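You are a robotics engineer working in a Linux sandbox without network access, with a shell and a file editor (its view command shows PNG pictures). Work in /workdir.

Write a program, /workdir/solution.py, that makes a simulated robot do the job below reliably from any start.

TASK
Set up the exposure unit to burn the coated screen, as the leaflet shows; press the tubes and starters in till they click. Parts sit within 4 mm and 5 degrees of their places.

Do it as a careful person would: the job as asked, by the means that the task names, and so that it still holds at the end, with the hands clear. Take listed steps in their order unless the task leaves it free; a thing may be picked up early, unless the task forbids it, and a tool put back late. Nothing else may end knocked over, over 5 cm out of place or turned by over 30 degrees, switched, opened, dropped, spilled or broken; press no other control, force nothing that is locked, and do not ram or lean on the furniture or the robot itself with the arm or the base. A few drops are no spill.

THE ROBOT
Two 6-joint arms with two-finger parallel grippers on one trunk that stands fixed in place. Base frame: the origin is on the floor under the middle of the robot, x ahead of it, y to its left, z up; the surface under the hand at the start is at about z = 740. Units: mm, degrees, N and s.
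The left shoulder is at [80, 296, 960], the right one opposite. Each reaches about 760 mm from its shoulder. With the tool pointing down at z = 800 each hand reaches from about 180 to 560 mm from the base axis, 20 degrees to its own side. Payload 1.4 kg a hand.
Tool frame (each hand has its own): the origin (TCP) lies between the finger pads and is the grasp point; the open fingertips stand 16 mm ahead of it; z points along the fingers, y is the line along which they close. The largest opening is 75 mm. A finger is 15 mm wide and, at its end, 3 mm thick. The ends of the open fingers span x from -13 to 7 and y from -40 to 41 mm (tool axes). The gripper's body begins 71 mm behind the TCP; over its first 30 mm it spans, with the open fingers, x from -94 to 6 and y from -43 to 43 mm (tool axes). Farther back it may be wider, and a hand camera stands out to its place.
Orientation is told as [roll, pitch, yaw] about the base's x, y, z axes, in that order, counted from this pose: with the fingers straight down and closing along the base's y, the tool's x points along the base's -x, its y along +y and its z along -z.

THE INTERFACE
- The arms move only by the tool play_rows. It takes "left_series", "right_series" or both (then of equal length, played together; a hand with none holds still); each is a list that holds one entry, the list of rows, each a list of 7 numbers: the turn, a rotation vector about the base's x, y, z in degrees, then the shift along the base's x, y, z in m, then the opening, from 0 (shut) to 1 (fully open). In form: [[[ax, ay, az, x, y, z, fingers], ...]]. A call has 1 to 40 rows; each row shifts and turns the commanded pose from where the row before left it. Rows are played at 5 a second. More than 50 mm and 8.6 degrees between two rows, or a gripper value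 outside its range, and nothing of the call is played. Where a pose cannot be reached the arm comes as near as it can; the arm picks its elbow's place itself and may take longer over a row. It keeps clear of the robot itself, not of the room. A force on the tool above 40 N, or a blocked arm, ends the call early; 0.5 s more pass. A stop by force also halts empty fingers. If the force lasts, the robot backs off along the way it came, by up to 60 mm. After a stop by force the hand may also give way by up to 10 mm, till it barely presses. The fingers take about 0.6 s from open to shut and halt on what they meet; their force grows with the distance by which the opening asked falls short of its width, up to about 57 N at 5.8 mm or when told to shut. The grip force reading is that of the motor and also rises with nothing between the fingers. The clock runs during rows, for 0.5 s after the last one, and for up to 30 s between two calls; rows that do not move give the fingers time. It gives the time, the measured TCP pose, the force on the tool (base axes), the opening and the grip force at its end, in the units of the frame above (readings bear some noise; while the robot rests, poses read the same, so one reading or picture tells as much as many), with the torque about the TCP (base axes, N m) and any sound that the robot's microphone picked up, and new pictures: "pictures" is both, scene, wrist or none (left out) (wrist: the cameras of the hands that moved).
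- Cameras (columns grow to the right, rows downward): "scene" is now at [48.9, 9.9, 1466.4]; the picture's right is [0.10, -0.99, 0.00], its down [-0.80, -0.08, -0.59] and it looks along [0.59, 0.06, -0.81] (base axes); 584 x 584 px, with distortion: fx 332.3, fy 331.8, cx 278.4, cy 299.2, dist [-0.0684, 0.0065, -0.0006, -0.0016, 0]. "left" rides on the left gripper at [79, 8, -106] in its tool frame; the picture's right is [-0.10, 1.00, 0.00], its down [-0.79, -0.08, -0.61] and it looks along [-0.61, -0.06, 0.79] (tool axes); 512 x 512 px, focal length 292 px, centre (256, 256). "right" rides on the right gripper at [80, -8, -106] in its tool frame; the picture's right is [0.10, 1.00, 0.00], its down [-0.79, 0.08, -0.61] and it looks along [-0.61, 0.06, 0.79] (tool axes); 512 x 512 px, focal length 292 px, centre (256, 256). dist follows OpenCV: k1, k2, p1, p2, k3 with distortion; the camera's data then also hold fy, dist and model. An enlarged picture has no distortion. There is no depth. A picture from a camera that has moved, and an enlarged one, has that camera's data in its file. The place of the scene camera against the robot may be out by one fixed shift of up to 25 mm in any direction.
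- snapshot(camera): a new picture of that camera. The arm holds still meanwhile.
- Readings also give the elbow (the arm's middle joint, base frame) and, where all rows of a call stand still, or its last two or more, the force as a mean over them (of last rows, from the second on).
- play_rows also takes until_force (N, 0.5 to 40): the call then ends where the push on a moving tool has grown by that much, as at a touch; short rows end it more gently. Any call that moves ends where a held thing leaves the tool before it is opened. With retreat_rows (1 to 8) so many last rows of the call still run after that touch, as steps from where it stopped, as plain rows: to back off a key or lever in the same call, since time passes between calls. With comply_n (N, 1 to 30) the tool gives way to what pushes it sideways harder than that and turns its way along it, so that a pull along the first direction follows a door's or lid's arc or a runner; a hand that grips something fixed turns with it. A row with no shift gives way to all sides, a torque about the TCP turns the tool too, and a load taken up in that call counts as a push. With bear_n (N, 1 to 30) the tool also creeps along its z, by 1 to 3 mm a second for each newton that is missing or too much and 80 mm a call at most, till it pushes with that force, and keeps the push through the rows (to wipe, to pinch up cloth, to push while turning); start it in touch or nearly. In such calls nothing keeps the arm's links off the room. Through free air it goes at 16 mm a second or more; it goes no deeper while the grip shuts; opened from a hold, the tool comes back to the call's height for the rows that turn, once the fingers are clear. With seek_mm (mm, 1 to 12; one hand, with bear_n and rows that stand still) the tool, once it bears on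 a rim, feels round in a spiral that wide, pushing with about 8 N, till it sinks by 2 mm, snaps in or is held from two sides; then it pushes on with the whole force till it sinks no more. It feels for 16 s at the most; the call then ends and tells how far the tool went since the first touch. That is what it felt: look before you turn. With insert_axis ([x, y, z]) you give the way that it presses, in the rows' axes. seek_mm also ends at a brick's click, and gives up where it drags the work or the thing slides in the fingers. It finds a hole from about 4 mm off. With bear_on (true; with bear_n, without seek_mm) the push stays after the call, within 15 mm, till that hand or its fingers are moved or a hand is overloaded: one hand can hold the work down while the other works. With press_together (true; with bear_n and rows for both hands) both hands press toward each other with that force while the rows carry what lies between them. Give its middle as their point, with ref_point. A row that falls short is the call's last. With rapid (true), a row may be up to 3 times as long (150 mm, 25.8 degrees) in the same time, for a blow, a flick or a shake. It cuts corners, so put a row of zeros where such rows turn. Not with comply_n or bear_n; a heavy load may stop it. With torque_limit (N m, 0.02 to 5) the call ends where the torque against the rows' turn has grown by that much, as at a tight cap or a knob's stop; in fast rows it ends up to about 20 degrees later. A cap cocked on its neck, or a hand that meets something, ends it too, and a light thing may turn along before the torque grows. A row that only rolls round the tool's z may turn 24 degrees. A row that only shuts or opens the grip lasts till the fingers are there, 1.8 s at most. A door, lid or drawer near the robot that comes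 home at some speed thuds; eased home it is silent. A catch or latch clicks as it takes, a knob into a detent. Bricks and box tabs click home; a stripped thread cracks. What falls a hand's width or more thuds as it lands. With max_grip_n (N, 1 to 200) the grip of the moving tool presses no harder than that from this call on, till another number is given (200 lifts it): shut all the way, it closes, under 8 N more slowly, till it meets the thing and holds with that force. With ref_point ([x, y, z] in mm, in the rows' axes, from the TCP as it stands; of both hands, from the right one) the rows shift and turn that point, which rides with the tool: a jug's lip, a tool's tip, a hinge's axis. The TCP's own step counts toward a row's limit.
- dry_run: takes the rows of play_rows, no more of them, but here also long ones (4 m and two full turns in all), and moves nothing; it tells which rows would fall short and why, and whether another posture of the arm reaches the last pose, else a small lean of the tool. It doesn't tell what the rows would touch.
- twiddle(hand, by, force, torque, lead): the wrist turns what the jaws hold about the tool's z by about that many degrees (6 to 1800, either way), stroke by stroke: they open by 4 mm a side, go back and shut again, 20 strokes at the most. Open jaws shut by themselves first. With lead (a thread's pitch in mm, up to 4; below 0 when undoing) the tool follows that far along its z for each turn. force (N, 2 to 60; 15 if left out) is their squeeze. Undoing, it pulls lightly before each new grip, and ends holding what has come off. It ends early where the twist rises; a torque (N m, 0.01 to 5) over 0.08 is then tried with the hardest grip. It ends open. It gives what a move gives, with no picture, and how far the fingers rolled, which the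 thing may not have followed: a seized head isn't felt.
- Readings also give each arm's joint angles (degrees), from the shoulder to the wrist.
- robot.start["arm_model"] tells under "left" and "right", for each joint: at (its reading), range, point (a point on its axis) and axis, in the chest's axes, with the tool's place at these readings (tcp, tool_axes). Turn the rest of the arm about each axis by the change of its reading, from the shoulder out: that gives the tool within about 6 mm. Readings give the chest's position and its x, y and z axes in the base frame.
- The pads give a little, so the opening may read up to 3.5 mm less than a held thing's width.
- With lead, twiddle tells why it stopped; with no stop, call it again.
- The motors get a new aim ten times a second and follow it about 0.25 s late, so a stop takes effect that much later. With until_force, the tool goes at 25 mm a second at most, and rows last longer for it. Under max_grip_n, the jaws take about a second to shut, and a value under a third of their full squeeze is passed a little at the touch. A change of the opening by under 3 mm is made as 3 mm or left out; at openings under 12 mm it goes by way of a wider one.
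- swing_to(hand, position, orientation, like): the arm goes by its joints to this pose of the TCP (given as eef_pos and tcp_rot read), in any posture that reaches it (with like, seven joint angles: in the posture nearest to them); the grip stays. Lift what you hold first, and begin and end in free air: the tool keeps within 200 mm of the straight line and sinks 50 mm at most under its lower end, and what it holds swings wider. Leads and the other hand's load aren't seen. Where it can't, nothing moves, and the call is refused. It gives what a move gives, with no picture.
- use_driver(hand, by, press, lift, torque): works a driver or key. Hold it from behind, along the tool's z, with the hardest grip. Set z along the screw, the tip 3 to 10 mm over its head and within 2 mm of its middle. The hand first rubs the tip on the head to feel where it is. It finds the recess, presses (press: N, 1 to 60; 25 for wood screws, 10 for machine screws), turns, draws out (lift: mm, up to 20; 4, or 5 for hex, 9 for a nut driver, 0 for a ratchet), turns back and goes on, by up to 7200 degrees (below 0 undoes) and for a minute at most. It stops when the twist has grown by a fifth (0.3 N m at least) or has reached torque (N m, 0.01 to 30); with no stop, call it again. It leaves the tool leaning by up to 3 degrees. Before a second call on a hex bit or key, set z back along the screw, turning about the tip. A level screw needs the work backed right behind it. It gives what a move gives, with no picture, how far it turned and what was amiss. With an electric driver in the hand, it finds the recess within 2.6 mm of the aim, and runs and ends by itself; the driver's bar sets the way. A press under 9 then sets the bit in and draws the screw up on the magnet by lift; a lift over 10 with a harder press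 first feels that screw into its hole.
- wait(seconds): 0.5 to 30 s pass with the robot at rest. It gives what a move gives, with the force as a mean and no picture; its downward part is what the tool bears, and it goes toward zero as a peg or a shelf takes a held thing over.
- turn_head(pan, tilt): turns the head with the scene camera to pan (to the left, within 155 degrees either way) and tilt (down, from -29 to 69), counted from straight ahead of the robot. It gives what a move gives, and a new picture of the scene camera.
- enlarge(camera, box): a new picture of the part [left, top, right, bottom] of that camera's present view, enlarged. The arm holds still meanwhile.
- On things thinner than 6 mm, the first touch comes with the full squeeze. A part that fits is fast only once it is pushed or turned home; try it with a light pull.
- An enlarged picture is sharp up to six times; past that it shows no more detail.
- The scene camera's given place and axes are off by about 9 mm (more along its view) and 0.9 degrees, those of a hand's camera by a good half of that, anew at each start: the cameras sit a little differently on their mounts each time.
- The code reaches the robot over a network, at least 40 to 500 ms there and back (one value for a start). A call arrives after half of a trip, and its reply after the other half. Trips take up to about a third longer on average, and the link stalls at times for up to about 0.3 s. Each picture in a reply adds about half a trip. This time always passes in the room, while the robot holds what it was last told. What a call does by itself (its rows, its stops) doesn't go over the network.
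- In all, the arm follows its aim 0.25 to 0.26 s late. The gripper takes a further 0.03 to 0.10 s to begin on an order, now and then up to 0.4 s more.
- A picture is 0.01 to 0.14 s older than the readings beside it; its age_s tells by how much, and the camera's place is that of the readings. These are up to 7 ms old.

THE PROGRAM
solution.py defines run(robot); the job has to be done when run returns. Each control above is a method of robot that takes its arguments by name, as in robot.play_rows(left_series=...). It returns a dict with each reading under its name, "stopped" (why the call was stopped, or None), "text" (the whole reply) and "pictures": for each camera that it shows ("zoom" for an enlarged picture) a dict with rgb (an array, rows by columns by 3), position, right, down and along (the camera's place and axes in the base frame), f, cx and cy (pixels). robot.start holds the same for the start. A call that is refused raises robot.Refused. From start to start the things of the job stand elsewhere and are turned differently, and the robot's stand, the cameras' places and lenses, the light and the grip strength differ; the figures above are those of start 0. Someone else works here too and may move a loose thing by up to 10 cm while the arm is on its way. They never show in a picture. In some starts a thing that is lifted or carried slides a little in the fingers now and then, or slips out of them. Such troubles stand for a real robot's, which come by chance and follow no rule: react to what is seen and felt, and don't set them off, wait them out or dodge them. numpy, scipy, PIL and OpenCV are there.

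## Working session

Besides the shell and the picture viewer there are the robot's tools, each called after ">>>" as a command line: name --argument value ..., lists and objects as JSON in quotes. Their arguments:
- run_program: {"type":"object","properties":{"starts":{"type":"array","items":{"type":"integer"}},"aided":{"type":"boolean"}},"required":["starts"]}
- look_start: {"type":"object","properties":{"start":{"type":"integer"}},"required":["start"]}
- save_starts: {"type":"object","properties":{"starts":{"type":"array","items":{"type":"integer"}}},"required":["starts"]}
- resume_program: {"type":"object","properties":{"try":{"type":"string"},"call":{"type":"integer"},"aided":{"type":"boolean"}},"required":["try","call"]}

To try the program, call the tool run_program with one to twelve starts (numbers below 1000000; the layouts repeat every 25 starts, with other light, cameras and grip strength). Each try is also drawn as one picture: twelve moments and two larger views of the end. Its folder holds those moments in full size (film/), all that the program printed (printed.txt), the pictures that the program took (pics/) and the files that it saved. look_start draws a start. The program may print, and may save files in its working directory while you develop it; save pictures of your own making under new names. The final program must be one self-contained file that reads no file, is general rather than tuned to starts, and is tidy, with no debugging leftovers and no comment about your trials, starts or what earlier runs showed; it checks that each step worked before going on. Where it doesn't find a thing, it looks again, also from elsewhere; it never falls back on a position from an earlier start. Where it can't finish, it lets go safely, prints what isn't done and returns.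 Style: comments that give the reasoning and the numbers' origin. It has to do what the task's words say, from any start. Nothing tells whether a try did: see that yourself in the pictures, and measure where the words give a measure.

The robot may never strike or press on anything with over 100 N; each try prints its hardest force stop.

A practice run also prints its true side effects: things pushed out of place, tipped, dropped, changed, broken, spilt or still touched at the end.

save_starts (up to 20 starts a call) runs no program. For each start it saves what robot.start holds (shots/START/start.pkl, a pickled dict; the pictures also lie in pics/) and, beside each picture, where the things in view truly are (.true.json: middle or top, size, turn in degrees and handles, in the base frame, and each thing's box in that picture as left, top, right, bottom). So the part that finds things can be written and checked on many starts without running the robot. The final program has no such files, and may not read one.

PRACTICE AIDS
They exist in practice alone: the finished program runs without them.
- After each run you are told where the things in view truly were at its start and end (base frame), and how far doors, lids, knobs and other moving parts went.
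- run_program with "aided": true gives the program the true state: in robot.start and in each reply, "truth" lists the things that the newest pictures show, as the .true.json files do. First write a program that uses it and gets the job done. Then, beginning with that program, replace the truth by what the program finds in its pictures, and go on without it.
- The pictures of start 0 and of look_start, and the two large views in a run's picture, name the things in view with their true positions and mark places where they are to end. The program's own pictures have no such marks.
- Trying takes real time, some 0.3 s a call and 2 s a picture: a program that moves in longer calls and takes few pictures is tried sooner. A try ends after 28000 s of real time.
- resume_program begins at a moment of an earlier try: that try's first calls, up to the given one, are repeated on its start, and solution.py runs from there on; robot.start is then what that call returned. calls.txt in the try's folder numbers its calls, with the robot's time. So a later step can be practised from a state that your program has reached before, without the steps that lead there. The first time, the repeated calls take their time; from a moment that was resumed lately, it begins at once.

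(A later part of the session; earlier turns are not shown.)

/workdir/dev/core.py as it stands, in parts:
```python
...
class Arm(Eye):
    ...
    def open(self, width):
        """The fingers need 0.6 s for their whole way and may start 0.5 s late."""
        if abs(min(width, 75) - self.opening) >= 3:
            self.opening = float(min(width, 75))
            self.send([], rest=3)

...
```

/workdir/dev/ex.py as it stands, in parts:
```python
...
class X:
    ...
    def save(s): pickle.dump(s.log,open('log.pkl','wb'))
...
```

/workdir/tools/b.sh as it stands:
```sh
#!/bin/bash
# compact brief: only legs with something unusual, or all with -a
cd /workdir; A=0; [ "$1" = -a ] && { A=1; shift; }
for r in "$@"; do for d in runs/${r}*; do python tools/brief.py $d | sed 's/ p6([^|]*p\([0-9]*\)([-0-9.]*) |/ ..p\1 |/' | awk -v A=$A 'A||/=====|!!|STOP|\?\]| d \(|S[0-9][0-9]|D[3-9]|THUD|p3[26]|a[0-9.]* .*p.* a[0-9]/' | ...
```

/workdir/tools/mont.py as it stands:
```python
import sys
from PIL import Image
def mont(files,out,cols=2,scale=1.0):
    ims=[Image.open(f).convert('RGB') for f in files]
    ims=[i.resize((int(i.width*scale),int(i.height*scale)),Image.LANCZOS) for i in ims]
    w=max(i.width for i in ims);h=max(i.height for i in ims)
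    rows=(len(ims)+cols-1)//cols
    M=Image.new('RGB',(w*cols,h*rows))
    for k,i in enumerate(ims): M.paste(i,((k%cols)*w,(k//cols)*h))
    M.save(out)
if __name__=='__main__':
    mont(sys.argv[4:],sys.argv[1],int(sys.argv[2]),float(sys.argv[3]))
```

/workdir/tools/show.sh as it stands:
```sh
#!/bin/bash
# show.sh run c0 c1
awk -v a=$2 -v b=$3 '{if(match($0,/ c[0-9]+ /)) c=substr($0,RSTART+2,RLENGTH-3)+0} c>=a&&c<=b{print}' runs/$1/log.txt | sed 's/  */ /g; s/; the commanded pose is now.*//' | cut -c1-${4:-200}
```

>>> run_program --starts '[9,10,25,26,27,33]'

```text
start 9: the program ran to its end; ended at 858 s after 569 calls; force stops 0; side effects: none; picture: runs/036_start9/film.png
truly, at the start (base frame, mm): exposure case middle [476.0, 45.0, 772.0], turned 52.0 degrees; glass plate middle [615.0, 439.0, 764.0], turned -30.0 degrees; film positive middle [551.0, -195.0, 755.0], turned -89.0 degrees; coated screen middle [361.0, 528.0, 759.0], turned -150.0 degrees; pressure pad middle [669.0, -385.0, 770.0], turned 162.0 degrees; steel weight middle [411.0, 335.0, 767.0], turned -93.0 degrees; steel weight middle [313.0, 293.0, 767.0], turned 72.0 degrees; lamp tube middle [331.0, -211.0, 761.0], turned -89.0 degrees; lamp starter middle [354.0, -363.0, 759.0], turned 18.0 degrees; lamp tube middle [535.0, -347.0, 757.0], turned 97.0 degrees; lamp starter middle [423.0, -337.0, 759.0], turned -11.0 degrees; lamp tube middle [427.0, -208.0, 761.0], turned -89.0 degrees; lamp starter middle [471.0, -317.0, 759.0], turned 69.0 degrees; lamp board middle [474.0, -272.0, 750.0], turned -89.0 degrees; folded teal t-shirt middle [505.0, -679.0, 792.0], turned -90.0 degrees; folded teal t-shirt middle [512.0, -673.0, 771.0], turned -89.0 degrees
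truly, at the end (base frame, mm): exposure case middle [476.0, 45.0, 772.0], turned 52.0 degrees; glass plate middle [475.0, 46.0, 811.0], turned 52.0 degrees; film positive middle [466.0, 53.0, 806.0], turned 51.0 degrees; coated screen middle [477.0, 45.0, 811.0], turned 51.0 degrees; pressure pad middle [477.0, 45.0, 826.0], turned -130.0 degrees; steel weight middle [455.0, 17.0, 845.0], turned -133.0 degrees; steel weight middle [502.0, 73.0, 845.0], turned 153.0 degrees; lamp tube middle [496.0, -1.0, 768.0], turned -128.0 degrees; lamp tube middle [425.0, 54.0, 768.0], turned -128.0 degrees; lamp starter middle [488.0, 135.0, 770.0], turned -162.0 degrees; lamp tube middle [460.0, 27.0, 768.0], turned -128.0 degrees
The exposure unit is set up.

start 10: the program ran to its end; ended at 2411 s after 1000 calls; force stops 0; side effects: none; picture: runs/036_start10/film.png
truly, at the start (base frame, mm): exposure case middle [428.0, 101.0, 772.0], turned 89.0 degrees; glass plate middle [616.0, 517.0, 764.0], turned -19.0 degrees; film positive middle [624.0, -70.0, 755.0], turned 146.0 degrees; coated screen middle [403.0, 498.0, 759.0], turned -87.0 degrees; pressure pad middle [719.0, -307.0, 769.0], turned 98.0 degrees; steel weight middle [450.0, 355.0, 767.0], turned -87.0 degrees; steel weight middle [386.0, 309.0, 767.0], turned -121.0 degrees; lamp tube middle [379.0, -170.0, 761.0], turned -90.0 degrees; lamp starter middle [573.0, -346.0, 759.0], turned 128.0 degrees; lamp tube middle [427.0, -170.0, 761.0], turned -90.0 degrees; lamp starter middle [563.0, -254.0, 759.0], turned -99.0 degrees; lamp tube middle [475.0, -170.0, 761.0], turned -90.0 degrees; lamp starter middle [485.0, -368.0, 759.0], turned 177.0 degrees; glass board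 middle [505.0, 458.0, 744.0], turned -87.0 degrees; lamp board middle [520.0, -235.0, 750.0], turned -90.0 degrees; folded teal t-shirt middle [555.0, -629.0, 792.0], turned -90.0 degrees
truly, at the end (base frame, mm): exposure case middle [428.0, 101.0, 772.0], turned 89.0 degrees; glass plate middle [433.0, 97.0, 816.0], turned 86.0 degrees; film positive middle [422.0, 98.0, 811.0], turned 86.0 degrees; coated screen middle [402.0, 500.0, 759.0], turned -86.0 degrees; pressure pad middle [719.0, -307.0, 769.0], turned 98.0 degrees; steel weight middle [450.0, 355.0, 767.0], turned -87.0 degrees; steel weight middle [386.0, 309.0, 767.0], turned -121.0 degrees; lamp tube middle [382.0, 78.0, 768.0], turned -91.0 degrees; lamp starter middle [383.0, 180.0, 770.0], turned -112.0 degrees; lamp tube middle [472.0, 77.0, 768.0], turned -91.0 degrees; lamp starter middle [473.0, 179.0, 770.0], turned -107.0 degrees; lamp tube middle [427.0, 77.0, 768.0], turned -91.0 degrees; lamp starter middle [428.0, 179.0, 770.0], turned -45.0 degrees
Trying again: the starter is not where it was
Trying again: the place for the film cannot be seen
Trying again: the place for the screen cannot be seen
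Trying again: the case cannot be found
Trying again: the case cannot be found
Trying again: the case cannot be found
Trying again: the case cannot be found
Trying again: the case cannot be found
Trying again: the case cannot be found
Trying again: the case cannot be found
Giving up: it went wrong too often
Not put in: screen, pad, weight, weight

start 25: the program ran to its end; ended at 4028 s after 1717 calls; force stops 0; side effects: none; picture: runs/036_start25/film.png
truly, at the start (base frame, mm): exposure case middle [482.0, 80.0, 772.0], turned -161.0 degrees; glass plate middle [542.0, 378.0, 764.0], turned -81.0 degrees; film positive middle [558.0, -153.0, 755.0], turned -71.0 degrees; coated screen middle [361.0, 467.0, 759.0], turned -94.0 degrees; pressure pad middle [647.0, -349.0, 771.0], turned -160.0 degrees; steel weight middle [377.0, 355.0, 767.0], turned 18.0 degrees; steel weight middle [309.0, 309.0, 767.0], turned -22.0 degrees; lamp tube middle [324.0, -204.0, 761.0], turned -89.0 degrees; lamp starter middle [303.0, -395.0, 759.0], turned -23.0 degrees; lamp tube middle [372.0, -204.0, 761.0], turned -89.0 degrees; lamp starter middle [403.0, -432.0, 755.0], turned -117.0 degrees; lamp tube middle [328.0, -304.0, 757.0], turned 176.0 degrees; lamp starter middle [488.0, -304.0, 759.0], turned -102.0 degrees; lamp board middle [465.0, -268.0, 750.0], turned -89.0 degrees; glass board middle [457.0, 415.0, 744.0], turned -94.0 degrees; folded teal t-shirt middle [505.0, -679.0, 792.0], turned -90.0 degrees
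truly, at the end (base frame, mm): exposure case middle [348.0, 41.0, 772.0], turned -135.0 degrees; glass plate middle [542.0, 378.0, 764.0], turned -81.0 degrees; film positive middle [558.0, -153.0, 755.0], turned -71.0 degrees; coated screen middle [361.0, 467.0, 759.0], turned -94.0 degrees; pressure pad middle [647.0, -349.0, 771.0], turned -160.0 degrees; steel weight middle [377.0, 355.0, 767.0], turned 18.0 degrees; steel weight middle [309.0, 309.0, 767.0], turned -22.0 degrees; lamp tube middle [397.0, 25.0, 768.0], turned -135.0 degrees; lamp starter middle [262.0, 17.0, 770.0], turned -106.0 degrees; lamp tube middle [366.0, 57.0, 768.0], turned -135.0 degrees; lamp starter middle [325.0, -47.0, 770.0], turned 111.0 degrees; lamp tube middle [334.0, 89.0, 768.0], turned -135.0 degrees; lamp starter middle [293.0, -15.0, 770.0], turned 98.0 degrees
Trying again: there is no glass that can be brought to its place
Trying again: there is no glass that can be brought to its place
Trying again: there is no glass that can be brought to its place
Trying again: there is no glass that can be brought to its place
Trying again: there is no glass that can be brought to its place
Trying again: there is no glass that can be brought to its place
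Trying again: there is no glass that can be brought to its place
Trying again: there is no glass that can be brought to its place
Giving up: it went wrong too often
Not put in: glass, film, screen, pad, weight, weight

start 26: the program ran to its end; ended at 903 s after 641 calls; force stops 0; side effects: none; picture: runs/036_start26/film.png
truly, at the start (base frame, mm): exposure case middle [474.0, -16.0, 772.0], turned -16.0 degrees; glass plate middle [544.0, 308.0, 764.0], turned -88.0 degrees; film positive middle [579.0, -224.0, 755.0], turned 173.0 degrees; coated screen middle [363.0, 426.0, 759.0], turned 178.0 degrees; pressure pad middle [600.0, -438.0, 772.0], turned -148.0 degrees; steel weight middle [311.0, 208.0, 767.0], turned -141.0 degrees; steel weight middle [371.0, 179.0, 767.0], turned 159.0 degrees; lamp tube middle [337.0, -255.0, 761.0], turned -91.0 degrees; lamp starter middle [431.0, -274.0, 759.0], turned 68.0 degrees; lamp tube middle [385.0, -256.0, 761.0], turned -91.0 degrees; lamp starter middle [406.0, -557.0, 750.0], turned -82.0 degrees; lamp tube middle [508.0, -452.0, 757.0], turned 91.0 degrees; lamp starter middle [361.0, -458.0, 759.0], turned 14.0 degrees; lamp board middle [477.0, -322.0, 750.0], turned -91.0 degrees; glass board middle [469.0, 306.0, 744.0], turned -88.0 degrees; folded teal t-shirt middle [505.0, -729.0, 792.0], turned -90.0 degrees
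truly, at the end (base frame, mm): exposure case middle [474.0, -16.0, 772.0], turned -16.0 degrees; glass plate middle [475.0, -15.0, 811.0], turned -16.0 degrees; film positive middle [479.0, -4.0, 806.0], turned -15.0 degrees; coated screen middle [474.0, -17.0, 811.0], turned -17.0 degrees; pressure pad middle [475.0, -18.0, 826.0], turned -18.0 degrees; steel weight middle [511.0, -29.0, 845.0], turned 142.0 degrees; steel weight middle [440.0, -6.0, 845.0], turned 126.0 degrees; lamp tube middle [451.0, -9.0, 768.0], turned 164.0 degrees; lamp tube middle [439.0, -52.0, 768.0], turned 165.0 degrees; lamp tube middle [464.0, 35.0, 768.0], turned 164.0 degrees; lamp starter middle [538.0, -80.0, 770.0], turned -157.0 degrees
Trying again: the glass does not lie in its place
The exposure unit is set up.

start 27: the program ran to its end; ended at 881 s after 622 calls; force stops 0; side effects: none; picture: runs/036_start27/film.png
truly, at the start (base frame, mm): exposure case middle [492.0, 116.0, 772.0], turned 150.0 degrees; glass plate middle [621.0, 473.0, 764.0], turned 155.0 degrees; film positive middle [563.0, -170.0, 755.0], turned -90.0 degrees; coated screen middle [347.0, 504.0, 759.0], turned 102.0 degrees; pressure pad middle [682.0, -324.0, 770.0], turned 141.0 degrees; steel weight middle [419.0, 307.0, 767.0], turned -83.0 degrees; steel weight middle [295.0, 316.0, 767.0], turned -62.0 degrees; lamp tube middle [344.0, -178.0, 761.0], turned -90.0 degrees; lamp starter middle [465.0, -217.0, 759.0], turned 62.0 degrees; lamp tube middle [392.0, -179.0, 761.0], turned -90.0 degrees; lamp starter middle [403.0, -380.0, 759.0], turned 171.0 degrees; lamp tube middle [508.0, -315.0, 757.0], turned -118.0 degrees; lamp starter middle [423.0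, -319.0, 759.0], turned -9.0 degrees; glass board middle [454.0, 438.0, 744.0], turned -89.0 degrees; lamp board middle [484.0, -244.0, 750.0], turned -90.0 degrees; folded teal t-shirt middle [505.0, -629.0, 792.0], turned -90.0 degrees
truly, at the end (base frame, mm): exposure case middle [492.0, 116.0, 772.0], turned 150.0 degrees; glass plate middle [493.0, 115.0, 811.0], turned 150.0 degrees; film positive middle [487.0, 104.0, 806.0], turned 150.0 degrees; coated screen middle [495.0, 117.0, 811.0], turned -30.0 degrees; pressure pad middle [495.0, 118.0, 826.0], turned 150.0 degrees; steel weight middle [527.0, 99.0, 845.0], turned -37.0 degrees; steel weight middle [464.0, 136.0, 845.0], turned -53.0 degrees; lamp starter middle [402.0, 116.0, 770.0], turned 162.0 degrees; lamp starter middle [447.0, 194.0, 770.0], turned -128.0 degrees; lamp starter middle [425.0, 155.0, 770.0], turned -47.0 degrees
The exposure unit is set up.

start 33: the program ran to its end; ended at 970 s after 594 calls; force stops 0; side effects: none; picture: runs/036_start33/film.png
truly, at the start (base frame, mm): exposure case middle [416.0, 87.0, 772.0], turned -123.0 degrees; glass plate middle [525.0, 468.0, 764.0], turned 167.0 degrees; film positive middle [499.0, -160.0, 755.0], turned -90.0 degrees; coated screen middle [300.0, 560.0, 759.0], turned 43.0 degrees; pressure pad middle [552.0, -286.0, 772.0], turned -3.0 degrees; steel weight middle [265.0, 431.0, 767.0], turned 5.0 degrees; steel weight middle [298.0, 353.0, 767.0], turned -158.0 degrees; lamp tube middle [279.0, -170.0, 761.0], turned -90.0 degrees; lamp starter middle [452.0, -252.0, 759.0], turned 119.0 degrees; lamp tube middle [327.0, -239.0, 760.0], turned -90.0 degrees; lamp starter middle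 [321.0, -383.0, 759.0], turned -80.0 degrees; lamp tube middle [252.0, -260.0, 757.0], turned -89.0 degrees; lamp starter middle [426.0, -298.0, 759.0], turned 46.0 degrees; lamp board middle [420.0, -235.0, 750.0], turned -90.0 degrees; folded teal t-shirt middle [455.0, -629.0, 792.0], turned -90.0 degrees; folded teal t-shirt middle [462.0, -623.0, 771.0], turned -89.0 degrees
truly, at the end (base frame, mm): exposure case middle [417.0, 87.0, 772.0], turned -123.0 degrees; glass plate middle [417.0, 86.0, 811.0], turned -123.0 degrees; film positive middle [427.0, 80.0, 806.0], turned -123.0 degrees; coated screen middle [416.0, 87.0, 811.0], turned 56.0 degrees; pressure pad middle [416.0, 87.0, 826.0], turned 55.0 degrees; steel weight middle [438.0, 117.0, 845.0], turned 14.0 degrees; steel weight middle [394.0, 56.0, 845.0], turned -133.0 degrees; lamp starter middle [375.0, 20.0, 770.0], turned 0.0 degrees; lamp tube middle [392.0, 131.0, 768.0], turned -123.0 degrees; lamp starter middle [413.0, -4.0, 770.0], turned 68.0 degrees; lamp starter middle [337.0, 45.0, 770.0], turned 103.0 degrees
The exposure unit is set up.
```

```bash
cd /workdir && W=300 tools/b.sh 036 | awk '!s[substr($0,index($0," "),45)]++'; python tools/brief.py runs/036_start10 | tail -4 | cut -c1-400; grep -n "look.* \(glass\|case\)" runs/036_start10/log.txt | tail -42 | head -26 | cut -c1-170
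```

```text
===== runs/036_start10
c201 c (right 12.0 F 40) starter L41 ?sta41 !!the starter is not where it was') EMPTY | i i ?sta43 ?sta44 [star] S45 i
c406 c (right 9.6 T 30) film L76 ?cas79 ?gla79 ?cas80 ?gla80 !!the place for the film cannot be seen') EMPTY | i i
c468 c (left 1.6 T 10) screen L89 ?gla93 a2.6 a2.0 a1.7 ?cas94 ?gla94 ?cas95 ?gla95 !!the place for the screen cannot be seen') EMPTY | i ?cas96 ?cas97 i [case?] [case?] [case?] S99 [case?] [case?] [case?] S100 [case?] [case?] [case?] S101 [case?] [case?] [case?] S102 [case?] [case?] [case?] S103 [c
===== runs/036_start25
 [case] [leaf] [glas?] [glas?] [glas?] [film] [scre] [pad] [tube] [star] [weig] S1 i i i i i i i i i i i [glas?] [glas?] [glas?] S17 [glas?] [glas?] [glas?] S18 [glas?] [glas?] [glas?] S19 [glas?] [glas?] [glas?] S20 [glas?] [glas?] [glas?] S21 [glas?] [glas?] [glas?] S22 [glas?] [glas?] [glas?] S23
c113 d (left 1.7 T 0) case L31 | i [glas?] [glas?] [glas?] S34 [glas?] [glas?] [glas?] S35 [glas?] [glas?] [glas?] S36 [glas?] [glas?] [glas?] S37 [glas?] [glas?] [glas?] S38 [glas?] [glas?] [glas?] S39 [glas?] [glas?] [glas?] S40 [glas?] [glas?] [glas?] S41 [glas?] [glas?] [glas?] S42 [glas?] [glas
c273 c (right 2.2 T 10) tube L64 a1.6 a0.1 ..p0 | [glas?] [glas?] [glas?] S69 [glas?] [glas?] [glas?] S70 [glas?] [glas?] [glas?] S71 [glas?] [glas?] [glas?] S72 [glas?] [glas?] [glas?] S73 [glas?] [glas?] [glas?] S74 [glas?] [glas?] [glas?] S75 [glas?] [glas?] [glas?] S76 [glas?] [glas?] [glas?] S7
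c368 c (right 2.2 T 10) tube L84 a1.5 a2.0 a1.2 ..p0 | [glas?] [glas?] [glas?] S89 [glas?] [glas?] [glas?] S90 [glas?] [glas?] [glas?] S91 [glas?] [glas?] [glas?] S92 [glas?] [glas?] [glas?] S93 [glas?] [glas?] [glas?] S94 [glas?] [glas?] [glas?] S95 [glas?] [glas?] [glas?] S96 [glas?] [glas?] [glas
c464 c (right 2.2 T 0) tube L104 a1.9 a0.9 ..p0 | [glas?] [glas?] [glas?] S109 [glas?] [glas?] [glas?] S110 [glas?] [glas?] [glas?] S111 [glas?] [glas?] [glas?] S112 [glas?] [glas?] [glas?] S113 [glas?] [glas?] [glas?] S114 [glas?] [glas?] [glas?] S115 [glas?] [glas?] [glas?] S116 [glas?] [glas?] [g
c559 c (right 10.6 F 55) starter L124 a1.2 | [glas?] [glas?] [glas?] S127 [glas?] [glas?] [glas?] S128 [glas?] [glas?] [glas?] S129 [glas?] [glas?] [glas?] S130 [glas?] [glas?] [glas?] S131 [glas?] [glas?] [glas?] S132 [glas?] [glas?] [glas?] S133 [glas?] [glas?] [glas?] S134 [glas?] [glas?] [glas?]
c643 c (right 1.2 T 5) starter L142 a1.5 a1.6 a1.6 ..p0 | [glas?] [glas?] [glas?] S147 [glas?] [glas?] [glas?] S148 [glas?] [glas?] [glas?] S149 [glas?] [glas?] [glas?] S150 [glas?] [glas?] [glas?] S151 [glas?] [glas?] [glas?] S152 [glas?] [glas?] [glas?] S153 [glas?] [glas?] [glas?] S154 [glas?] [g
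c737 c (right 15.6 F 0) starter L162 a0.5 | [glas?] [glas?] [glas?] S165 [glas?] [glas?] [glas?] S166 [glas?] [glas?] [glas?] S167 [glas?] [glas?] [glas?] S168 [glas?] [glas?] [glas?] S169 [glas?] [glas?] [glas?] S170 [glas?] [glas?] [glas?] S171 [glas?] [glas?] [glas?] S172 [glas?] [glas?] [glas?] 
c820 c (right 10.1 F 40) starter L180 a0.9 | [glas?] [glas?] [glas?] S183 [glas?] [glas?] [glas?] S184 [glas?] [glas?] [glas?] S185 [glas?] [glas?] [glas?] S186 [glas?] [glas?] [glas?] S187 [glas?] [glas?] [glas?] S188 [glas?] [glas?] [glas?] S189 [glas?] [glas?] [glas?] S190 [glas?] [glas?] [glas?]
c903 c (right 0.9 T 0) starter L198 a1.0 ..p0 | [glas?] [glas?] [glas?] S205 [glas?] [glas?] [glas?] S206 [glas?] [glas?] [glas?] S207 [glas?] [glas?] [glas?] S208 [glas?] [glas?] [glas?] S209 [glas?] [glas?] [glas?] S210 [glas?] [glas?] [glas?] S211 [glas?] [glas?] [glas?] S212 [glas?] [glas?] [gla
c1017 c (right 15.9 F 20) starter L220 a2.1 a1.1 | [glas?] [glas?] [glas?] S223 [glas?] [glas?] [glas?] S224 [glas?] [glas?] [glas?] S225 [glas?] [glas?] [glas?] S226 [glas?] [glas?] [glas?] S227 [glas?] [glas?] [glas?] S228 [glas?] [glas?] [glas?] S229 [glas?] [glas?] [glas?] S230 [glas?] [glas?] [
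c1102 c (right 9.9 F 55) starter L238 a0.3 | [glas?] [glas?] [glas?] S241 [glas?] [glas?] [glas?] S242 [glas?] [glas?] [glas?] S243 [glas?] [glas?] [glas?] S244 [glas?] [glas?] [glas?] S245 [glas?] [glas?] [glas?] S246 [glas?] [glas?] [glas?] S247 [glas?] [glas?] [glas?] S248 [glas?] [glas?] [glas?]
c1185 c (right 0.9 T 0) starter L256 a0.6 ..p0 | [glas?] [glas?] [glas?] S263 [glas?] [glas?] [glas?] S264 [glas?] [glas?] [glas?] S265 [glas?] [glas?] [glas?] S266 [glas?] [glas?] [glas?] S267 [glas?] [glas?] [glas?] S268 [glas?] [glas?] [glas?] S269 [glas?] [glas?] [glas?] S270 [glas?] [glas?] [gl
===== runs/036_start26
c338 c (left 4.8 T 10) glass L60 a1.4 a2.0 a3.3 | ?gla65 ?gla66 D27.1 !!the glass does not lie in its place')
===== runs/036_start27
===== runs/036_start33
===== runs/036_start9
c381 c (left 1.8 T 10) glass L70 a1.3 a0.9 | D1.2
c406 c (right 9.6 T 30) film L76 ?cas79 ?gla79 ?cas80 ?gla80 !!the place for the film cannot be seen') EMPTY | i i
c440 c (right 5.2 T 20) film L83 ?cas86 a0.7 | D1.1
c468 c (left 1.6 T 10) screen L89 ?gla93 a2.6 a2.0 a1.7 ?cas94 ?gla94 ?cas95 ?gla95 !!the place for the screen cannot be seen') EMPTY | i ?cas96 ?cas97 i [case?] [case?] [case?] S99 [case?] [case?] [case?] S100 [case?] [case?] [case?] S101 [case?] [case?] [case?] S102 [case?] [case?] [case?] S103 [case?] [case?] [case?] S104 [case?] [case?] [case?] S105 [case?] [case?] [case?] S106 [case?] [case?]
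452:  look42 left case True sc [0.76, 0.76] n 1238 innov [-1.3 -0.4 -0.8 -0.1  0.3 -0.1] moved [-0.   0.1 -0.   0.   0.  -0. ]
556:  look53 left case True sc [0.59, 0.59] n 882 innov [ 0.5 -0.6 -0.6 -0.   0.4 -0.1] moved [ 0.2 -0.1 -0.  -0.   0.  -0. ]
560:  look54 left case True sc [0.62, 0.62] n 805 innov [-0.5 -0.3  0.2 -0.   0.2 -0.1] moved [-0.  0.  0. -0.  0. -0.]
589:  look55 left case True sc [0.6, 0.6] n 818 innov [-0.4 -1.1  0.5  0.   0.2 -0.2] moved [ 0.  -0.1  0.  -0.  -0.  -0. ]
593:  look56 left case True sc [0.61, 0.61] n 820 innov [-0.2 -0.4 -0.4  0.   0.1 -0.1] moved [ 0. -0. -0. -0.  0. -0.]
717:  look63 left case True sc [0.62, 0.62] n 960 innov [ 0.2  0.5 -0.5 -0.   0.4  0.1] moved [-0.   0.1 -0.  -0.   0.  -0. ]
721:  look64 left case True sc [0.64, 0.65] n 893 innov [-0.6 -0.5  0.1 -0.   0.1 -0.1] moved [-0. -0. -0. -0.  0. -0.]
770:  look65 left glass True sc [0.9] n 855 innov [-1.6  1.7 -0.5  0.1  0.1  0.2] moved [-0.6  0.4 -0.2  0.   0.   0.1]
774:  look66 left glass True sc [0.88] n 819 innov [-0.6 -0.2 -0.3  0.   0.  -0. ] moved [-0.1 -0.2 -0.1 -0.   0.   0. ]
789:  look67 left glass True sc [0.88] n 681 innov [ 0.1 -0.6 -0.   0.1 -0.  -0.1] moved [ 0.1 -0.6 -0.   0.1 -0.  -0.1]
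793:  look68 left glass True sc [0.85] n 669 innov [-0.6  0.4  0.4  0.  -0.   0.1] moved [-0.3  0.2  0.2  0.  -0.   0. ]
819:  look69 left glass True sc [0.84] n 729 innov [ 2.4 -0.1 -0.3  0.1  0.1  0.3] moved [ 0.7  0.1 -0.2  0.1  0.1  0.4]
828:  look70 left glass True sc [0.79, 0.79] n 702 innov [ 0.9  1.1 -1.2  0.1  0.   0.2] moved [ 0.2  0.3 -0.5  0.  -0.   0.1]
832:  look71 left glass True sc [0.74, 0.73] n 639 innov [-0.1 -0.8 -0.2  0.  -0.  -0.1] moved [-0.  -0.1 -0.  -0.  -0.   0. ]
847:  look72 left glass True sc [0.68, 0.68] n 568 innov [ 0.7 -2.8 -0.2  0.1 -0.1 -0.2] moved [ 0.7 -2.7 -0.1  0.1 -0.1 -0.2]
851:  look73 left case True sc [0.55, 0.55] n 801 innov [ 0.5 -0.1  0.4  0.1  0.  -0.1] moved [ 0. -0.  0. -0.  0.  0.]
852:  look73 left glass True sc [0.81] n 574 innov [-2.4 -0.9 -0.6 -0.2  0.   0. ] moved [-2.4 -0.9 -0.6 -0.2  0.   0. ]
855:  look74 left case True sc [0.48, 0.48] n 808 innov [ 0.5  2.2 -0.  -0.   0.1  0.2] moved [ 0.1  0.1 -0.   0.  -0.   0. ]
856:  look74 left glass True sc [0.76, 0.76] n 558 innov [-0.3 -0.1  0.3  0.1 -0.1  0.1] moved [-0.2 -0.1  0.2  0.  -0.1  0. ]
883:  look75 left case True sc [0.56, 0.56] n 1014 innov [ 0.  -1.2 -0.1 -0.  -0.  -0.1] moved [-0.  -0.1 -0.   0.   0.  -0. ]
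884:  look75 left glass True sc [0.77, 0.77] n 661 innov [ 0.4 -0.2  0.7 -0.   0.2 -0.1] moved [ 0.3 -0.1  0.6 -0.   0.2 -0.1]
920:  look79 right case False sc [0.0, 0.0] n 0 innov [0. 0. 0. 0. 0. 0.] moved [0. 0. 0. 0. 0. 0.]
921:  look79 right glass False sc [0.0, 0.0] n 0 innov [0. 0. 0. 0. 0. 0.] moved [0. 0. 0. 0. 0. 0.]
925:  look80 right case False sc [0.64, 0.36] n 17 innov [-1.6 -0.1  0.2  0.   0.   0.1] moved [0. 0. 0. 0. 0. 0.]
926:  look80 right glass False sc [0.0, 0.0] n 0 innov [0. 0. 0. 0. 0. 0.] moved [0. 0. 0. 0. 0. 0.]
954:  look81 left case True sc [0.6, 0.6] n 1097 innov [ 1.6  0.  -0.7  0.2 -0.  -0.2] moved [ 0.1 -0.  -0.  -0.   0.  -0. ]
```

```bash
cd /workdir && python tools/mont.py v/a.png 4 .6 runs/036_start10/ov/0{75,79,81,86,87,88,92,93,94,95,96,98}.jpg; tools/show.sh 036_start10 480 520 170 | grep -v "^ miss" | head -60
```

```text
 l c480 t759 at [351.6 502.2 806.5] lag [4.2 0.2 4.2] [-0.3 -0.7 -0.1 -0.3 -0.1 0. ] sp177 F [ 1. -1. -4.] w 15.3
 look91 left screen True sc [0.82] n 540 innov [-1.8 -1.1 -0.4 -0.1 0. 0.1] moved [-1.7 -1. -0.4 -0.1 -0. 0.1]
<< lift None
>> lower glass c481 07:02:32
 l c482 t768 at [470.5 171.4 885. ] lag [ 4.5 -79.9 -20.3] [ -9.1 6.7 -6.6 -0.2 -2.6 -16.2] sp76 F [-9. 2. -2.] w 15.3
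 l c483 t770 at [473.4 95. 863.7] lag [ 1.6 -3.5 1. ] [-0.3 0.5 -1. 0.3 -0. 0.2] sp64 F [-2. 1. -1.] w 15.0
 look92 left case True sc [0.41, 0.35] n 326 innov [ 0.8 -1.4 -0.6 -0.2 -0.2 -0.3] moved [ 0. -0.1 -0. -0. 0. -0. ]
 look92 left glass True sc [0.56, 0.56] n 266 innov [ 0.5 0.2 0.4 0.1 -0.1 0.1] moved [ 0.1 0. 0. 0. -0. 0. ]
 look92 left screen True sc [0.81] n 440 innov [-1.3 -2.9 0.7 0. -0.3 0.2] moved [-1.2 -2.8 0.8 -0. -0.4 0.2]
 l c485 t772 at [476.4 94.3 849.3] lag [ 1.7 -1.1 0.6] [-0. 0.3 -0.6 0.2 0. 0.1] sp62 F [-8. 4. -2.] w 15.0
 look93 left case True sc [0.41, 0.58] n 368 innov [ 0.3 12.8 0. -0.2 -0.1 -0.2] moved [ 0.2 12.9 0. -0. -0. -0.2]
 look93 left glass False sc [0.31, 0.31] n 242 innov [ 0.4 0. 0.1 -0. -0. 0.2] moved [0. 0. 0. 0. 0. 0.]
 look93 left screen True sc [0.77, 0.76] n 425 innov [ 0.3 0.3 0.1 0. 0.1 -0.1] moved [ 0.1 0.1 0.1 0. 0.1 -0. ]
 l c487 t774 at [477.4 107.5 839.9] lag [0.9 1.3 5.7] [ 0. -0.6 -0.2 0.5 0.5 -0. ] sp68 F [ 7. -4. -1.] w 15.3
 displacement 2.6 (1, 1, 0)
 l c488 t775 at [477.1 108.3 842. ] lag [0.3 2.8 5.1] [ 0. -0.3 -0.6 1.1 0.8 0. ] sp71 F [ 6. -4. -1.] w 15.0
 displacement 2.0 (1, 1, 0)
 l c489 t776 at [476.7 108.4 841. ] lag [0.1 4.3 2.6] [ 0.1 0.1 -0.7 1.2 1.1 0. ] sp72 F [ 0. -1. -1.] w 15.0
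 displacement 1.7 (1, 1, 0)
 l c490 t777 at [477.2 108.2 840.4] lag [-0.5 5.9 -1.9] [ 0.2 0.6 -0.5 1.1 1.3 -0.1] sp71 F [ 1. -0. 0.] w 15.0
 l c491 t778 at [477.1 108.5 837.3] lag [-0.3 5.6 -3.1] [ 0.1 0.8 -0.7 1.1 1.3 -0.1] sp73 F [ 1. -2. 2.] w 15.0
 l c492 t778 at [477.6 108.4 835.3] lag [-0.7 5.6 -5.5] [ 0.1 0.9 -0.2 0.6 1.2 -0.2] sp73 F [ 5. -4. 4.] w 15.3
>> feel . c492 07:03:14
 l c493 t781 at [477.4 109. 834.9] lag [-3. 5. -3.5] [ 0.1 0.9 -0.7 1.5 0.8 0.3] sp71 F [-3. 1. 1.] w 15.3
 l c494 t783 at [476.7 108.5 834.6] lag [-2.3 5.5 -3.5] [ 0.1 0.6 -0.2 1.2 0.9 -1. ] sp70 F [-3. 0. 1.] w 15.0
 l c495 t785 at [477.9 109.4 834.2] lag [-2.1 3.2 -3.4] [-0.1 0.7 -0.5 0.9 0.9 0.7] sp69 F [-3. -0. 1.] w 15.3
 l c496 t788 at [475.2 107.4 834.3] lag [ 0.6 5.3 -3.9] [ 0.2 0.9 -0.7 1. 1.1 -1. ] sp70 F [-4. 0. 0.] w 15.3
 l c497 t790 at [474.6 110.1 832.8] lag [ 2.6 1.2 -2.3] [ 0. 0.9 -1. 0.4 0.7 -0. ] sp68 F [-6. 2. -1.] w 15.3
 l c498 t793 at [473.2 106.7 833.2] lag [ 3.9 4.6 -4. ] [ 0.2 0.6 -0.1 -0.4 1.3 -0.9] sp67 F [-5. 1. 0.] w 15.3
 l c499 t795 at [474.4 110. 831.7] lag [ 4.1 0. -2.1] [ 0. 1. -1.2 0.1 0.5 0. ] sp67 F [-4. 2. 0.] w 15.0
 l c500 t798 at [474.4 108.1 831.3] lag [ 4. 2. -3.2] [-0.2 0.9 -0.9 0.7 1.4 -4.5] sp67 F [-4. 1. 0.] w 15.6
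<< feel None
>> press . c500 07:04:03
<< press False
 l c501 t799 at [474. 109.9 841.9] lag [ 2.1 4.7 18.7] [-0.1 -1.7 -1.3 2.6 1.7 -1.5] sp67 F [ 2. -4. -6.] w 15.3
 look94 left case False sc [0.33, 0.35] n 323 innov [-0.4 -9.4 0. -0. 0. 0.1] moved [0. 0. 0. 0. 0. 0.]
 look94 left glass False sc [0.33, 0.34] n 269 innov [ 3.5 -1.9 -0.2 -0.4 -0.2 0.2] moved [0. 0. 0. 0. 0. 0.]
 look94 left screen True sc [0.72, 0.77] n 385 innov [-0.6 -0.8 -1. 3. -0.2 1.4] moved [-0.6 -0.8 -1. 3. -0.2 1.4]
 l c503 t801 at [477.2 105.5 853.2] lag [ 1.7 10.6 14.9] [ 0.5 -1.7 -0.5 2.3 2. -2. ] sp69 F [-2. -3. -4.] w 15.3
 look95 left case False sc [0.11, 0.21] n 247 innov [-20. -1.6 -0.3 0.1 -0.2 -0.3] moved [0. 0. 0. 0. 0. 0.]
 look95 left glass False sc [0.08, 0.09] n 253 innov [ 0.6 0. 0. 0. -0.1 -0.1] moved [0. 0. 0. 0. 0. 0.]
 look95 left screen True sc [0.81] n 449 innov [ 0.5 0.1 0.4 0.1 -0.1 -0.1] moved [ 0.3 0.1 0.3 0.1 -0.1 -0.1]
!! lower Trouble('the place for the screen cannot be seen') 
!! carry Trouble('the place for the screen cannot be seen') 
!! advance Trouble('the place for the screen cannot be seen') 
>> empty_hand c504 07:04:10
 l c505 t804 at [477.2 105.7 853.5] lag [ 1.7 10.4 14.6] [ 0.4 -1.6 -0.5 2.3 2. -2.1] sp69 F [ 1. -4. -4.] w 15.3
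 l c506 t804 at [475.5 112.8 892.4] lag [2. 4.1 8. ] [ 0.2 -1. -0. 0.4 0.8 -0.9] sp58 F [-1. 0. -3.] w 15.3
 l c507 t813 at [359.9 476.3 839.1] lag [-15.6 30.8 -27.8] [ 5.6 1.8 4.6 -7.2 2. 12.4] sp163 F [ 2. 1. -1.] w 15.3
 l c508 t815 at [342.1 508.7 810.9] lag [ 2.2 -1.6 0.4] [-0.4 -0.1 -0. -0. 0. 0.8] sp178 F [-0. 0. -1.] w 15.3
 l c509 t816 at [351.7 502.1 788.1] lag [ 3. -2.4 0.6] [-0.5 -0.1 0.1 -0.2 -0.1 0.6] sp182 F [-2. -1. 1.] w 15.3
 l c510 t817 at [352.8 501.6 781.7] lag [ 2.7 -2.7 1. ] [-0.4 -0.4 0.4 -0.6 -0.4 0.2] sp183 F [-0. 0. -0.] w 15.3
 l c511 t818 at [354.4 502.8 777.2] lag [ 1.2 -3.8 -0.5] [-0.5 -0.3 0.7 -0.6 -0.3 0.2] sp183 F [-1. 0. 1.] w 15.3
>> let_go . c511 07:04:25
 l c512 t820 at [355.1 502.2 776.5] lag [ 0.5 -3.2 0.2] [-0.3 -0.3 0.4 -0.1 -0.4 0.1] sp184 F [ 0. 1. -0.] w 26.1
 l c513 t821 at [355.4 500.3 794.1] lag [ 2.1 -1.9 3.7] [-0.3 -0.6 -0. 0.3 -0.2 0.4] sp180 F [ 1. 1. -2.] w 26.1
 l c514 t822 at [355.4 497.5 823.7] lag [ 2.3 -2. 4.1] [-0.4 -0.6 -0.2 0.5 -0.2 0.4] sp173 F [-2. -3. -2.] w 26.1
<< let_go None
<< empty_hand None
>> inspect case c514 07:04:27
```

View /workdir/v/a.png

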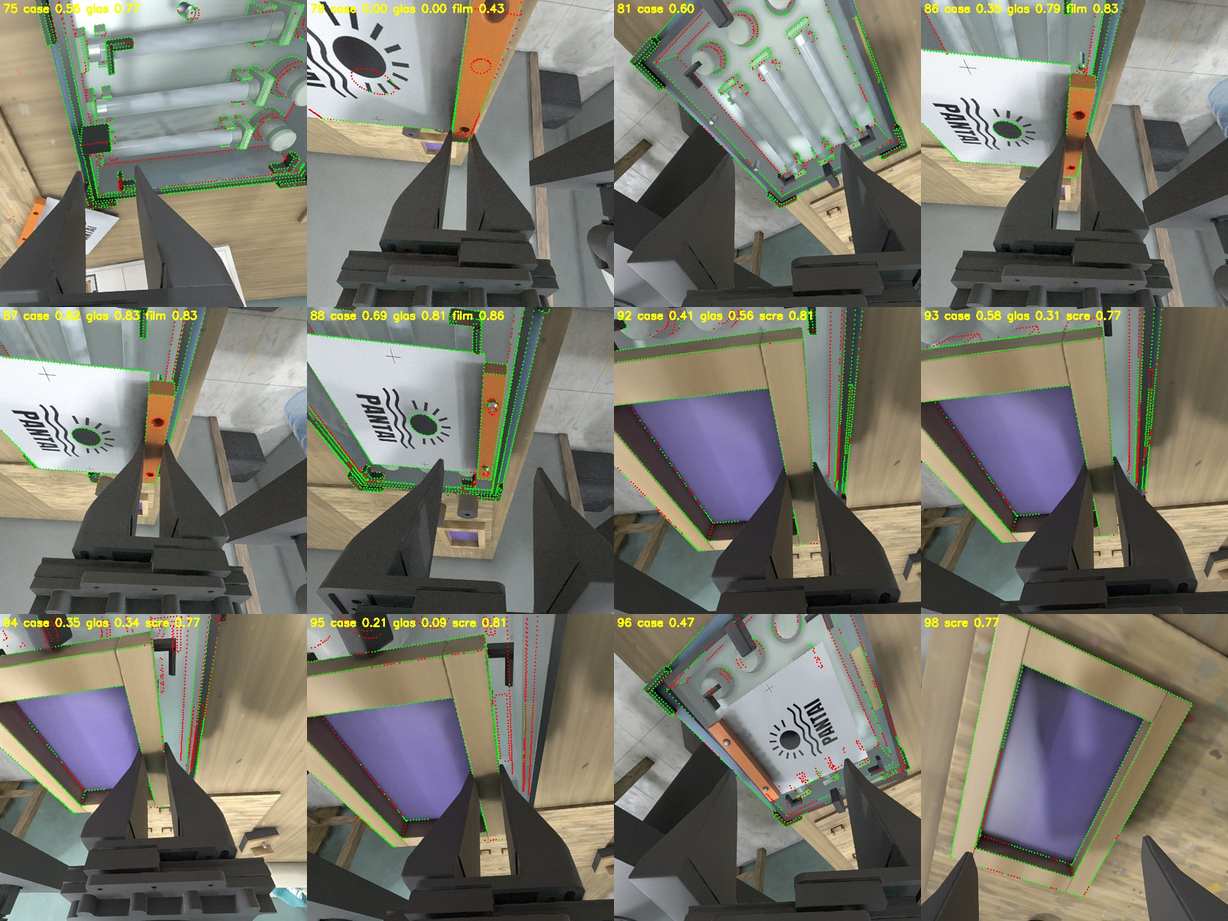

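```bash
cd /workdir && grep "find.*glass" runs/036_start25/log.txt | head -24 | cut -c1-150 | awk 'NR<=3||NR%3==1'; python - <<'E'
from PIL import Image
W=Image.new('RGB',(1280,840))
W.paste(Image.open('runs/036_start25/ov/001.jpg').crop((100,130,620,550)),(0,0))
W.paste(Image.open('runs/036_start25/ov/023.jpg'),(520,0))
W.paste(Image.open('runs/036_start25/ov/024.jpg'),(880,0))
for i,n in enumerate((64,65,66,67)): W.paste(Image.open(f'runs/036_start26/ov/{n:03d}.jpg').resize((320,320)),(i*320,480))
W.save('v/a.png')
E
tools/show.sh 036_start26 352 380 170 | grep -v "^ miss" | head -50
```

```text
  find scene glass 1 [None] [0.19, 0.14, 0.21, 0.16, 0.1, 0.17, 0.14]
  find scene glass 2 [None] [0.18, 0.16, 0.17, 0.19, 0.16, 0.17, 0.15]
  find scene glass 3 [None] []
  find scene glass 1 [None] [0.13, 0.13, 0.2, 0.07, 0.21, 0.13, 0.14]
  find scene glass 1 [None] [0.16, 0.18, 0.2, 0.14, 0.11, 0.17, 0.17]
  find right glass 1 [None] []
  find left glass 1 [None] []
  find right glass 1 [None] []
  find right glass 1 [None] []
  find left glass 1 [None] []
>> lower case c352 06:54:32
 l c353 t490 at [381.5 17.9 855.6] lag [11.7 -6.9 8.8] [-0. -1.2 -0.3 -2.3 0.9 0. ] sp63 F [ 0. -0. -4.] w 9.9
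 look63 left case True sc [0.64, 0.64] n 650 innov [-2.2 0.2 -0. -0.1 0.5 0. ] moved [-0.1 0. 0. -0. 0. 0. ]
 look63 left glass True sc [0.86] n 578 innov [ 0.5 -1. 0.1 0.1 -0.1 0. ] moved [ 0.3 -0.5 0.1 0. -0. 0. ]
 l c355 t492 at [388.9 16.5 840.1] lag [12.1 -6.3 8.9] [ 0.1 -1.3 -0. -2.5 0.8 0. ] sp69 F [ 0. -0. -2.] w 9.9
 look64 left case True sc [0.65, 0.65] n 695 innov [ 0.1 0.4 -0.1 -0.1 0.2 0.1] moved [-0. 0. 0. -0. 0. 0.]
 look64 left glass True sc [0.82] n 583 innov [ 0.6 -0.6 0.2 -0. 0.1 0. ] moved [ 0.2 -0.2 0.1 -0. 0. 0. ]
 l c357 t493 at [387.8 18.1 834.4] lag [13.6 -6.7 10. ] [ 0.2 -1. -0.7 -2. 0.8 -0.1] sp73 F [ 2. -0. -3.] w 9.9
 displacement 1.4 (1, 1, 0)
 l c358 t494 at [387.9 18.8 830.3] lag [14.9 -7.8 11.7] [ 0.2 -1.2 -0.9 -2.1 0.7 -0.1] sp72 F [-6. 4. -4.] w 9.9
 displacement 2.0 (1, 1, 0)
 l c359 t495 at [388.7 15.5 830.2] lag [15.5 -5.6 10.7] [ 0.5 -1.3 -0.4 -2.5 0.7 -0.1] sp72 F [ 5. -5. -4.] w 9.9
 displacement 3.3 (1, 1, 0)
 l c360 t495 at [391.8 19.2 826. ] lag [13. -7.1 11.2] [ 0.1 -1.4 -0.3 -2.3 0.7 -0. ] sp73 F [-2. 1. -2.] w 9.9
 l c361 t496 at [391.8 18.6 825.3] lag [13.2 -6.6 5.9] [ 0.1 -1. 0.2 -3.1 0.8 -0.1] sp74 F [-1. -1. 0.] w 9.9
 l c362 t497 at [391.8 17.5 823.1] lag [13.3 -5.7 2.1] [ 0.3 -0.4 0.2 -3.3 0.6 -0.4] sp75 F [-1. -1. 2.] w 9.9
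>> feel . c362 06:55:04
 l c363 t499 at [395.2 15.6 822.3] lag [ 9.5 -3.3 5.8] [ 0.3 -1. 0.3 -2. 0.4 0.2] sp72 F [-7. 7. -2.] w 9.9
 l c364 t501 at [397.5 16.9 819.4] lag [ 7.2 -4.6 7.9] [-0. -0.4 -1.3 -0.1 0.3 -0.1] sp75 F [-2. 2. -3.] w 9.9
 l c365 t504 at [399.6 14.6 819.8] lag [ 6.6 -3.8 4.9] [ 0.1 -0.7 0. -1.3 0.4 1.1] sp71 F [-2. 3. -2.] w 9.9
 l c366 t506 at [399.7 14.4 819.6] lag [ 6.5 -3.6 5.4] [ 0. -0.4 -0.6 -0.7 0.4 -0.3] sp72 F [-2. 1. -2.] w 9.9
 l c367 t508 at [400.8 14.3 819.1] lag [ 6.8 -4.9 5.8] [ 0.1 -0.5 -0.5 -1. -0.1 0.1] sp70 F [-3. 2. -1.] w 9.9
<< feel None
>> press . c367 06:55:42
<< press True
 l c368 t509 at [404.9 14.7 818.7] lag [11.7 -6. 10.6] [ 0.1 -1.3 -0.1 -2.1 0.5 -0.2] sp70 F [ 0. -1. -4.] w 9.9
>> let_go . c368 06:55:45
 l c369 t511 at [412.8 8.6 823.9] lag [3.8 0.1 5.4] [ 0.2 -1. 0.6 -0.9 0.3 -0.2] sp69 F [ 0. -2. -1.] w 19.8
 l c370 t512 at [417.2 7.9 844.8] lag [1. 2.2 5.2] [ 0.1 -1. 0.5 -0.1 0.4 -0.2] sp65 F [-4. 2. -1.] w 19.8
 l c371 t513 at [414.1 11.6 874.4] lag [ 0.3 -0.4 5.3] [-0.2 -0.6 -0.1 0.2 0.4 0.1] sp60 F [-1. 2. -1.] w 19.8
<< let_go None
<< lower None
 look65 left case True sc [0.53, 0.53] n 831 innov [-0.2 1.6 -0.4 0.1 0.3 0.2] moved [-0. 0. 0. -0. 0. 0.]
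 look65 left glass False sc [0.4, 0.46] n 658 innov [ 7.9 4.2 5.2 -0.6 -2.4 3.7] moved [0. 0. 0. 0. 0. 0.]
 r c373 t515 at [ 306.2 -385.7 1206.3] lag [-2.4 -5.4 -6.5] [-1.5 -1.3 2.9 -1.6 0.5 0.8] sp59 F [0. 1. 1.] w 75.0
 l c374 t520 at [ 300.9 385.8 1206.2] lag [-3.1 1.2 0. ] [ 1. -0.6 0.4 0. -1. -0.9] sp60 F [ 0. -0. -1.] w 19.8
 r c375 t524 at [448.2 -34.7 938.2] lag [ 1.4 -5.9 -11.1] [-0.6 -0.9 4. -3.1 -0. 0.3] sp36 F [-7. -5. -3.] w 75.0
 look66 right case True sc [0.58, 0.58] n 1131 innov [-0. 1.8 0. 0.4 0.5 0.2] moved [-0. 0.1 0. 0. 0. -0. ]
 look66 right glass False sc [0.37, 0.36] n 871 innov [-5.3 6.5 4.8 -0.3 -2.6 3.6] moved [0. 0. 0. 0. 0. 0.]
 l c377 t527 at [ 299.7 385. 1205.6] lag [-1.9 2. 0.6] [ 1.1 -0.1 -0.2 0.2 -1.1 -0.9] sp61 F [ 0. 0. -2.] w 75.0
 r c378 t531 at [ 308. -389.3 1202.1] lag [-2.1 -3.8 -8.9] [-1. -1.4 3.6 -1.8 0.1 0. ] sp62 F [0. 1. 1.] w 75.0
 l c379 t536 at [433.9 47.9 911.2] lag [ 0.5 -2.7 0.5] [-0.2 0.7 -1.3 1. -0.2 -0.2] sp112 F [ 0. -0. 2.] w 75.0
 look67 left case True sc [0.52, 0.52] n 930 innov [-0.7 -0.6 -1.1 0. 0.3 -0. ] moved [ 0.1 -0. -0. -0. 0. -0. ]
 look67 left glass True sc [0.41, 0.67] n 948 innov [18. 1.8 5.5 -0.3 -2.5 3.5] moved [17.5 1.7 5.3 -0.3 -2.5 3.6]
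 displacement 27.1
!! carry Trouble('the glass does not lie in its place') 
!! advance Trouble('the glass does not lie in its place') 
>> advance 1 c380 06:56:26
>> overviews c380 06:56:26
<< overviews .
```

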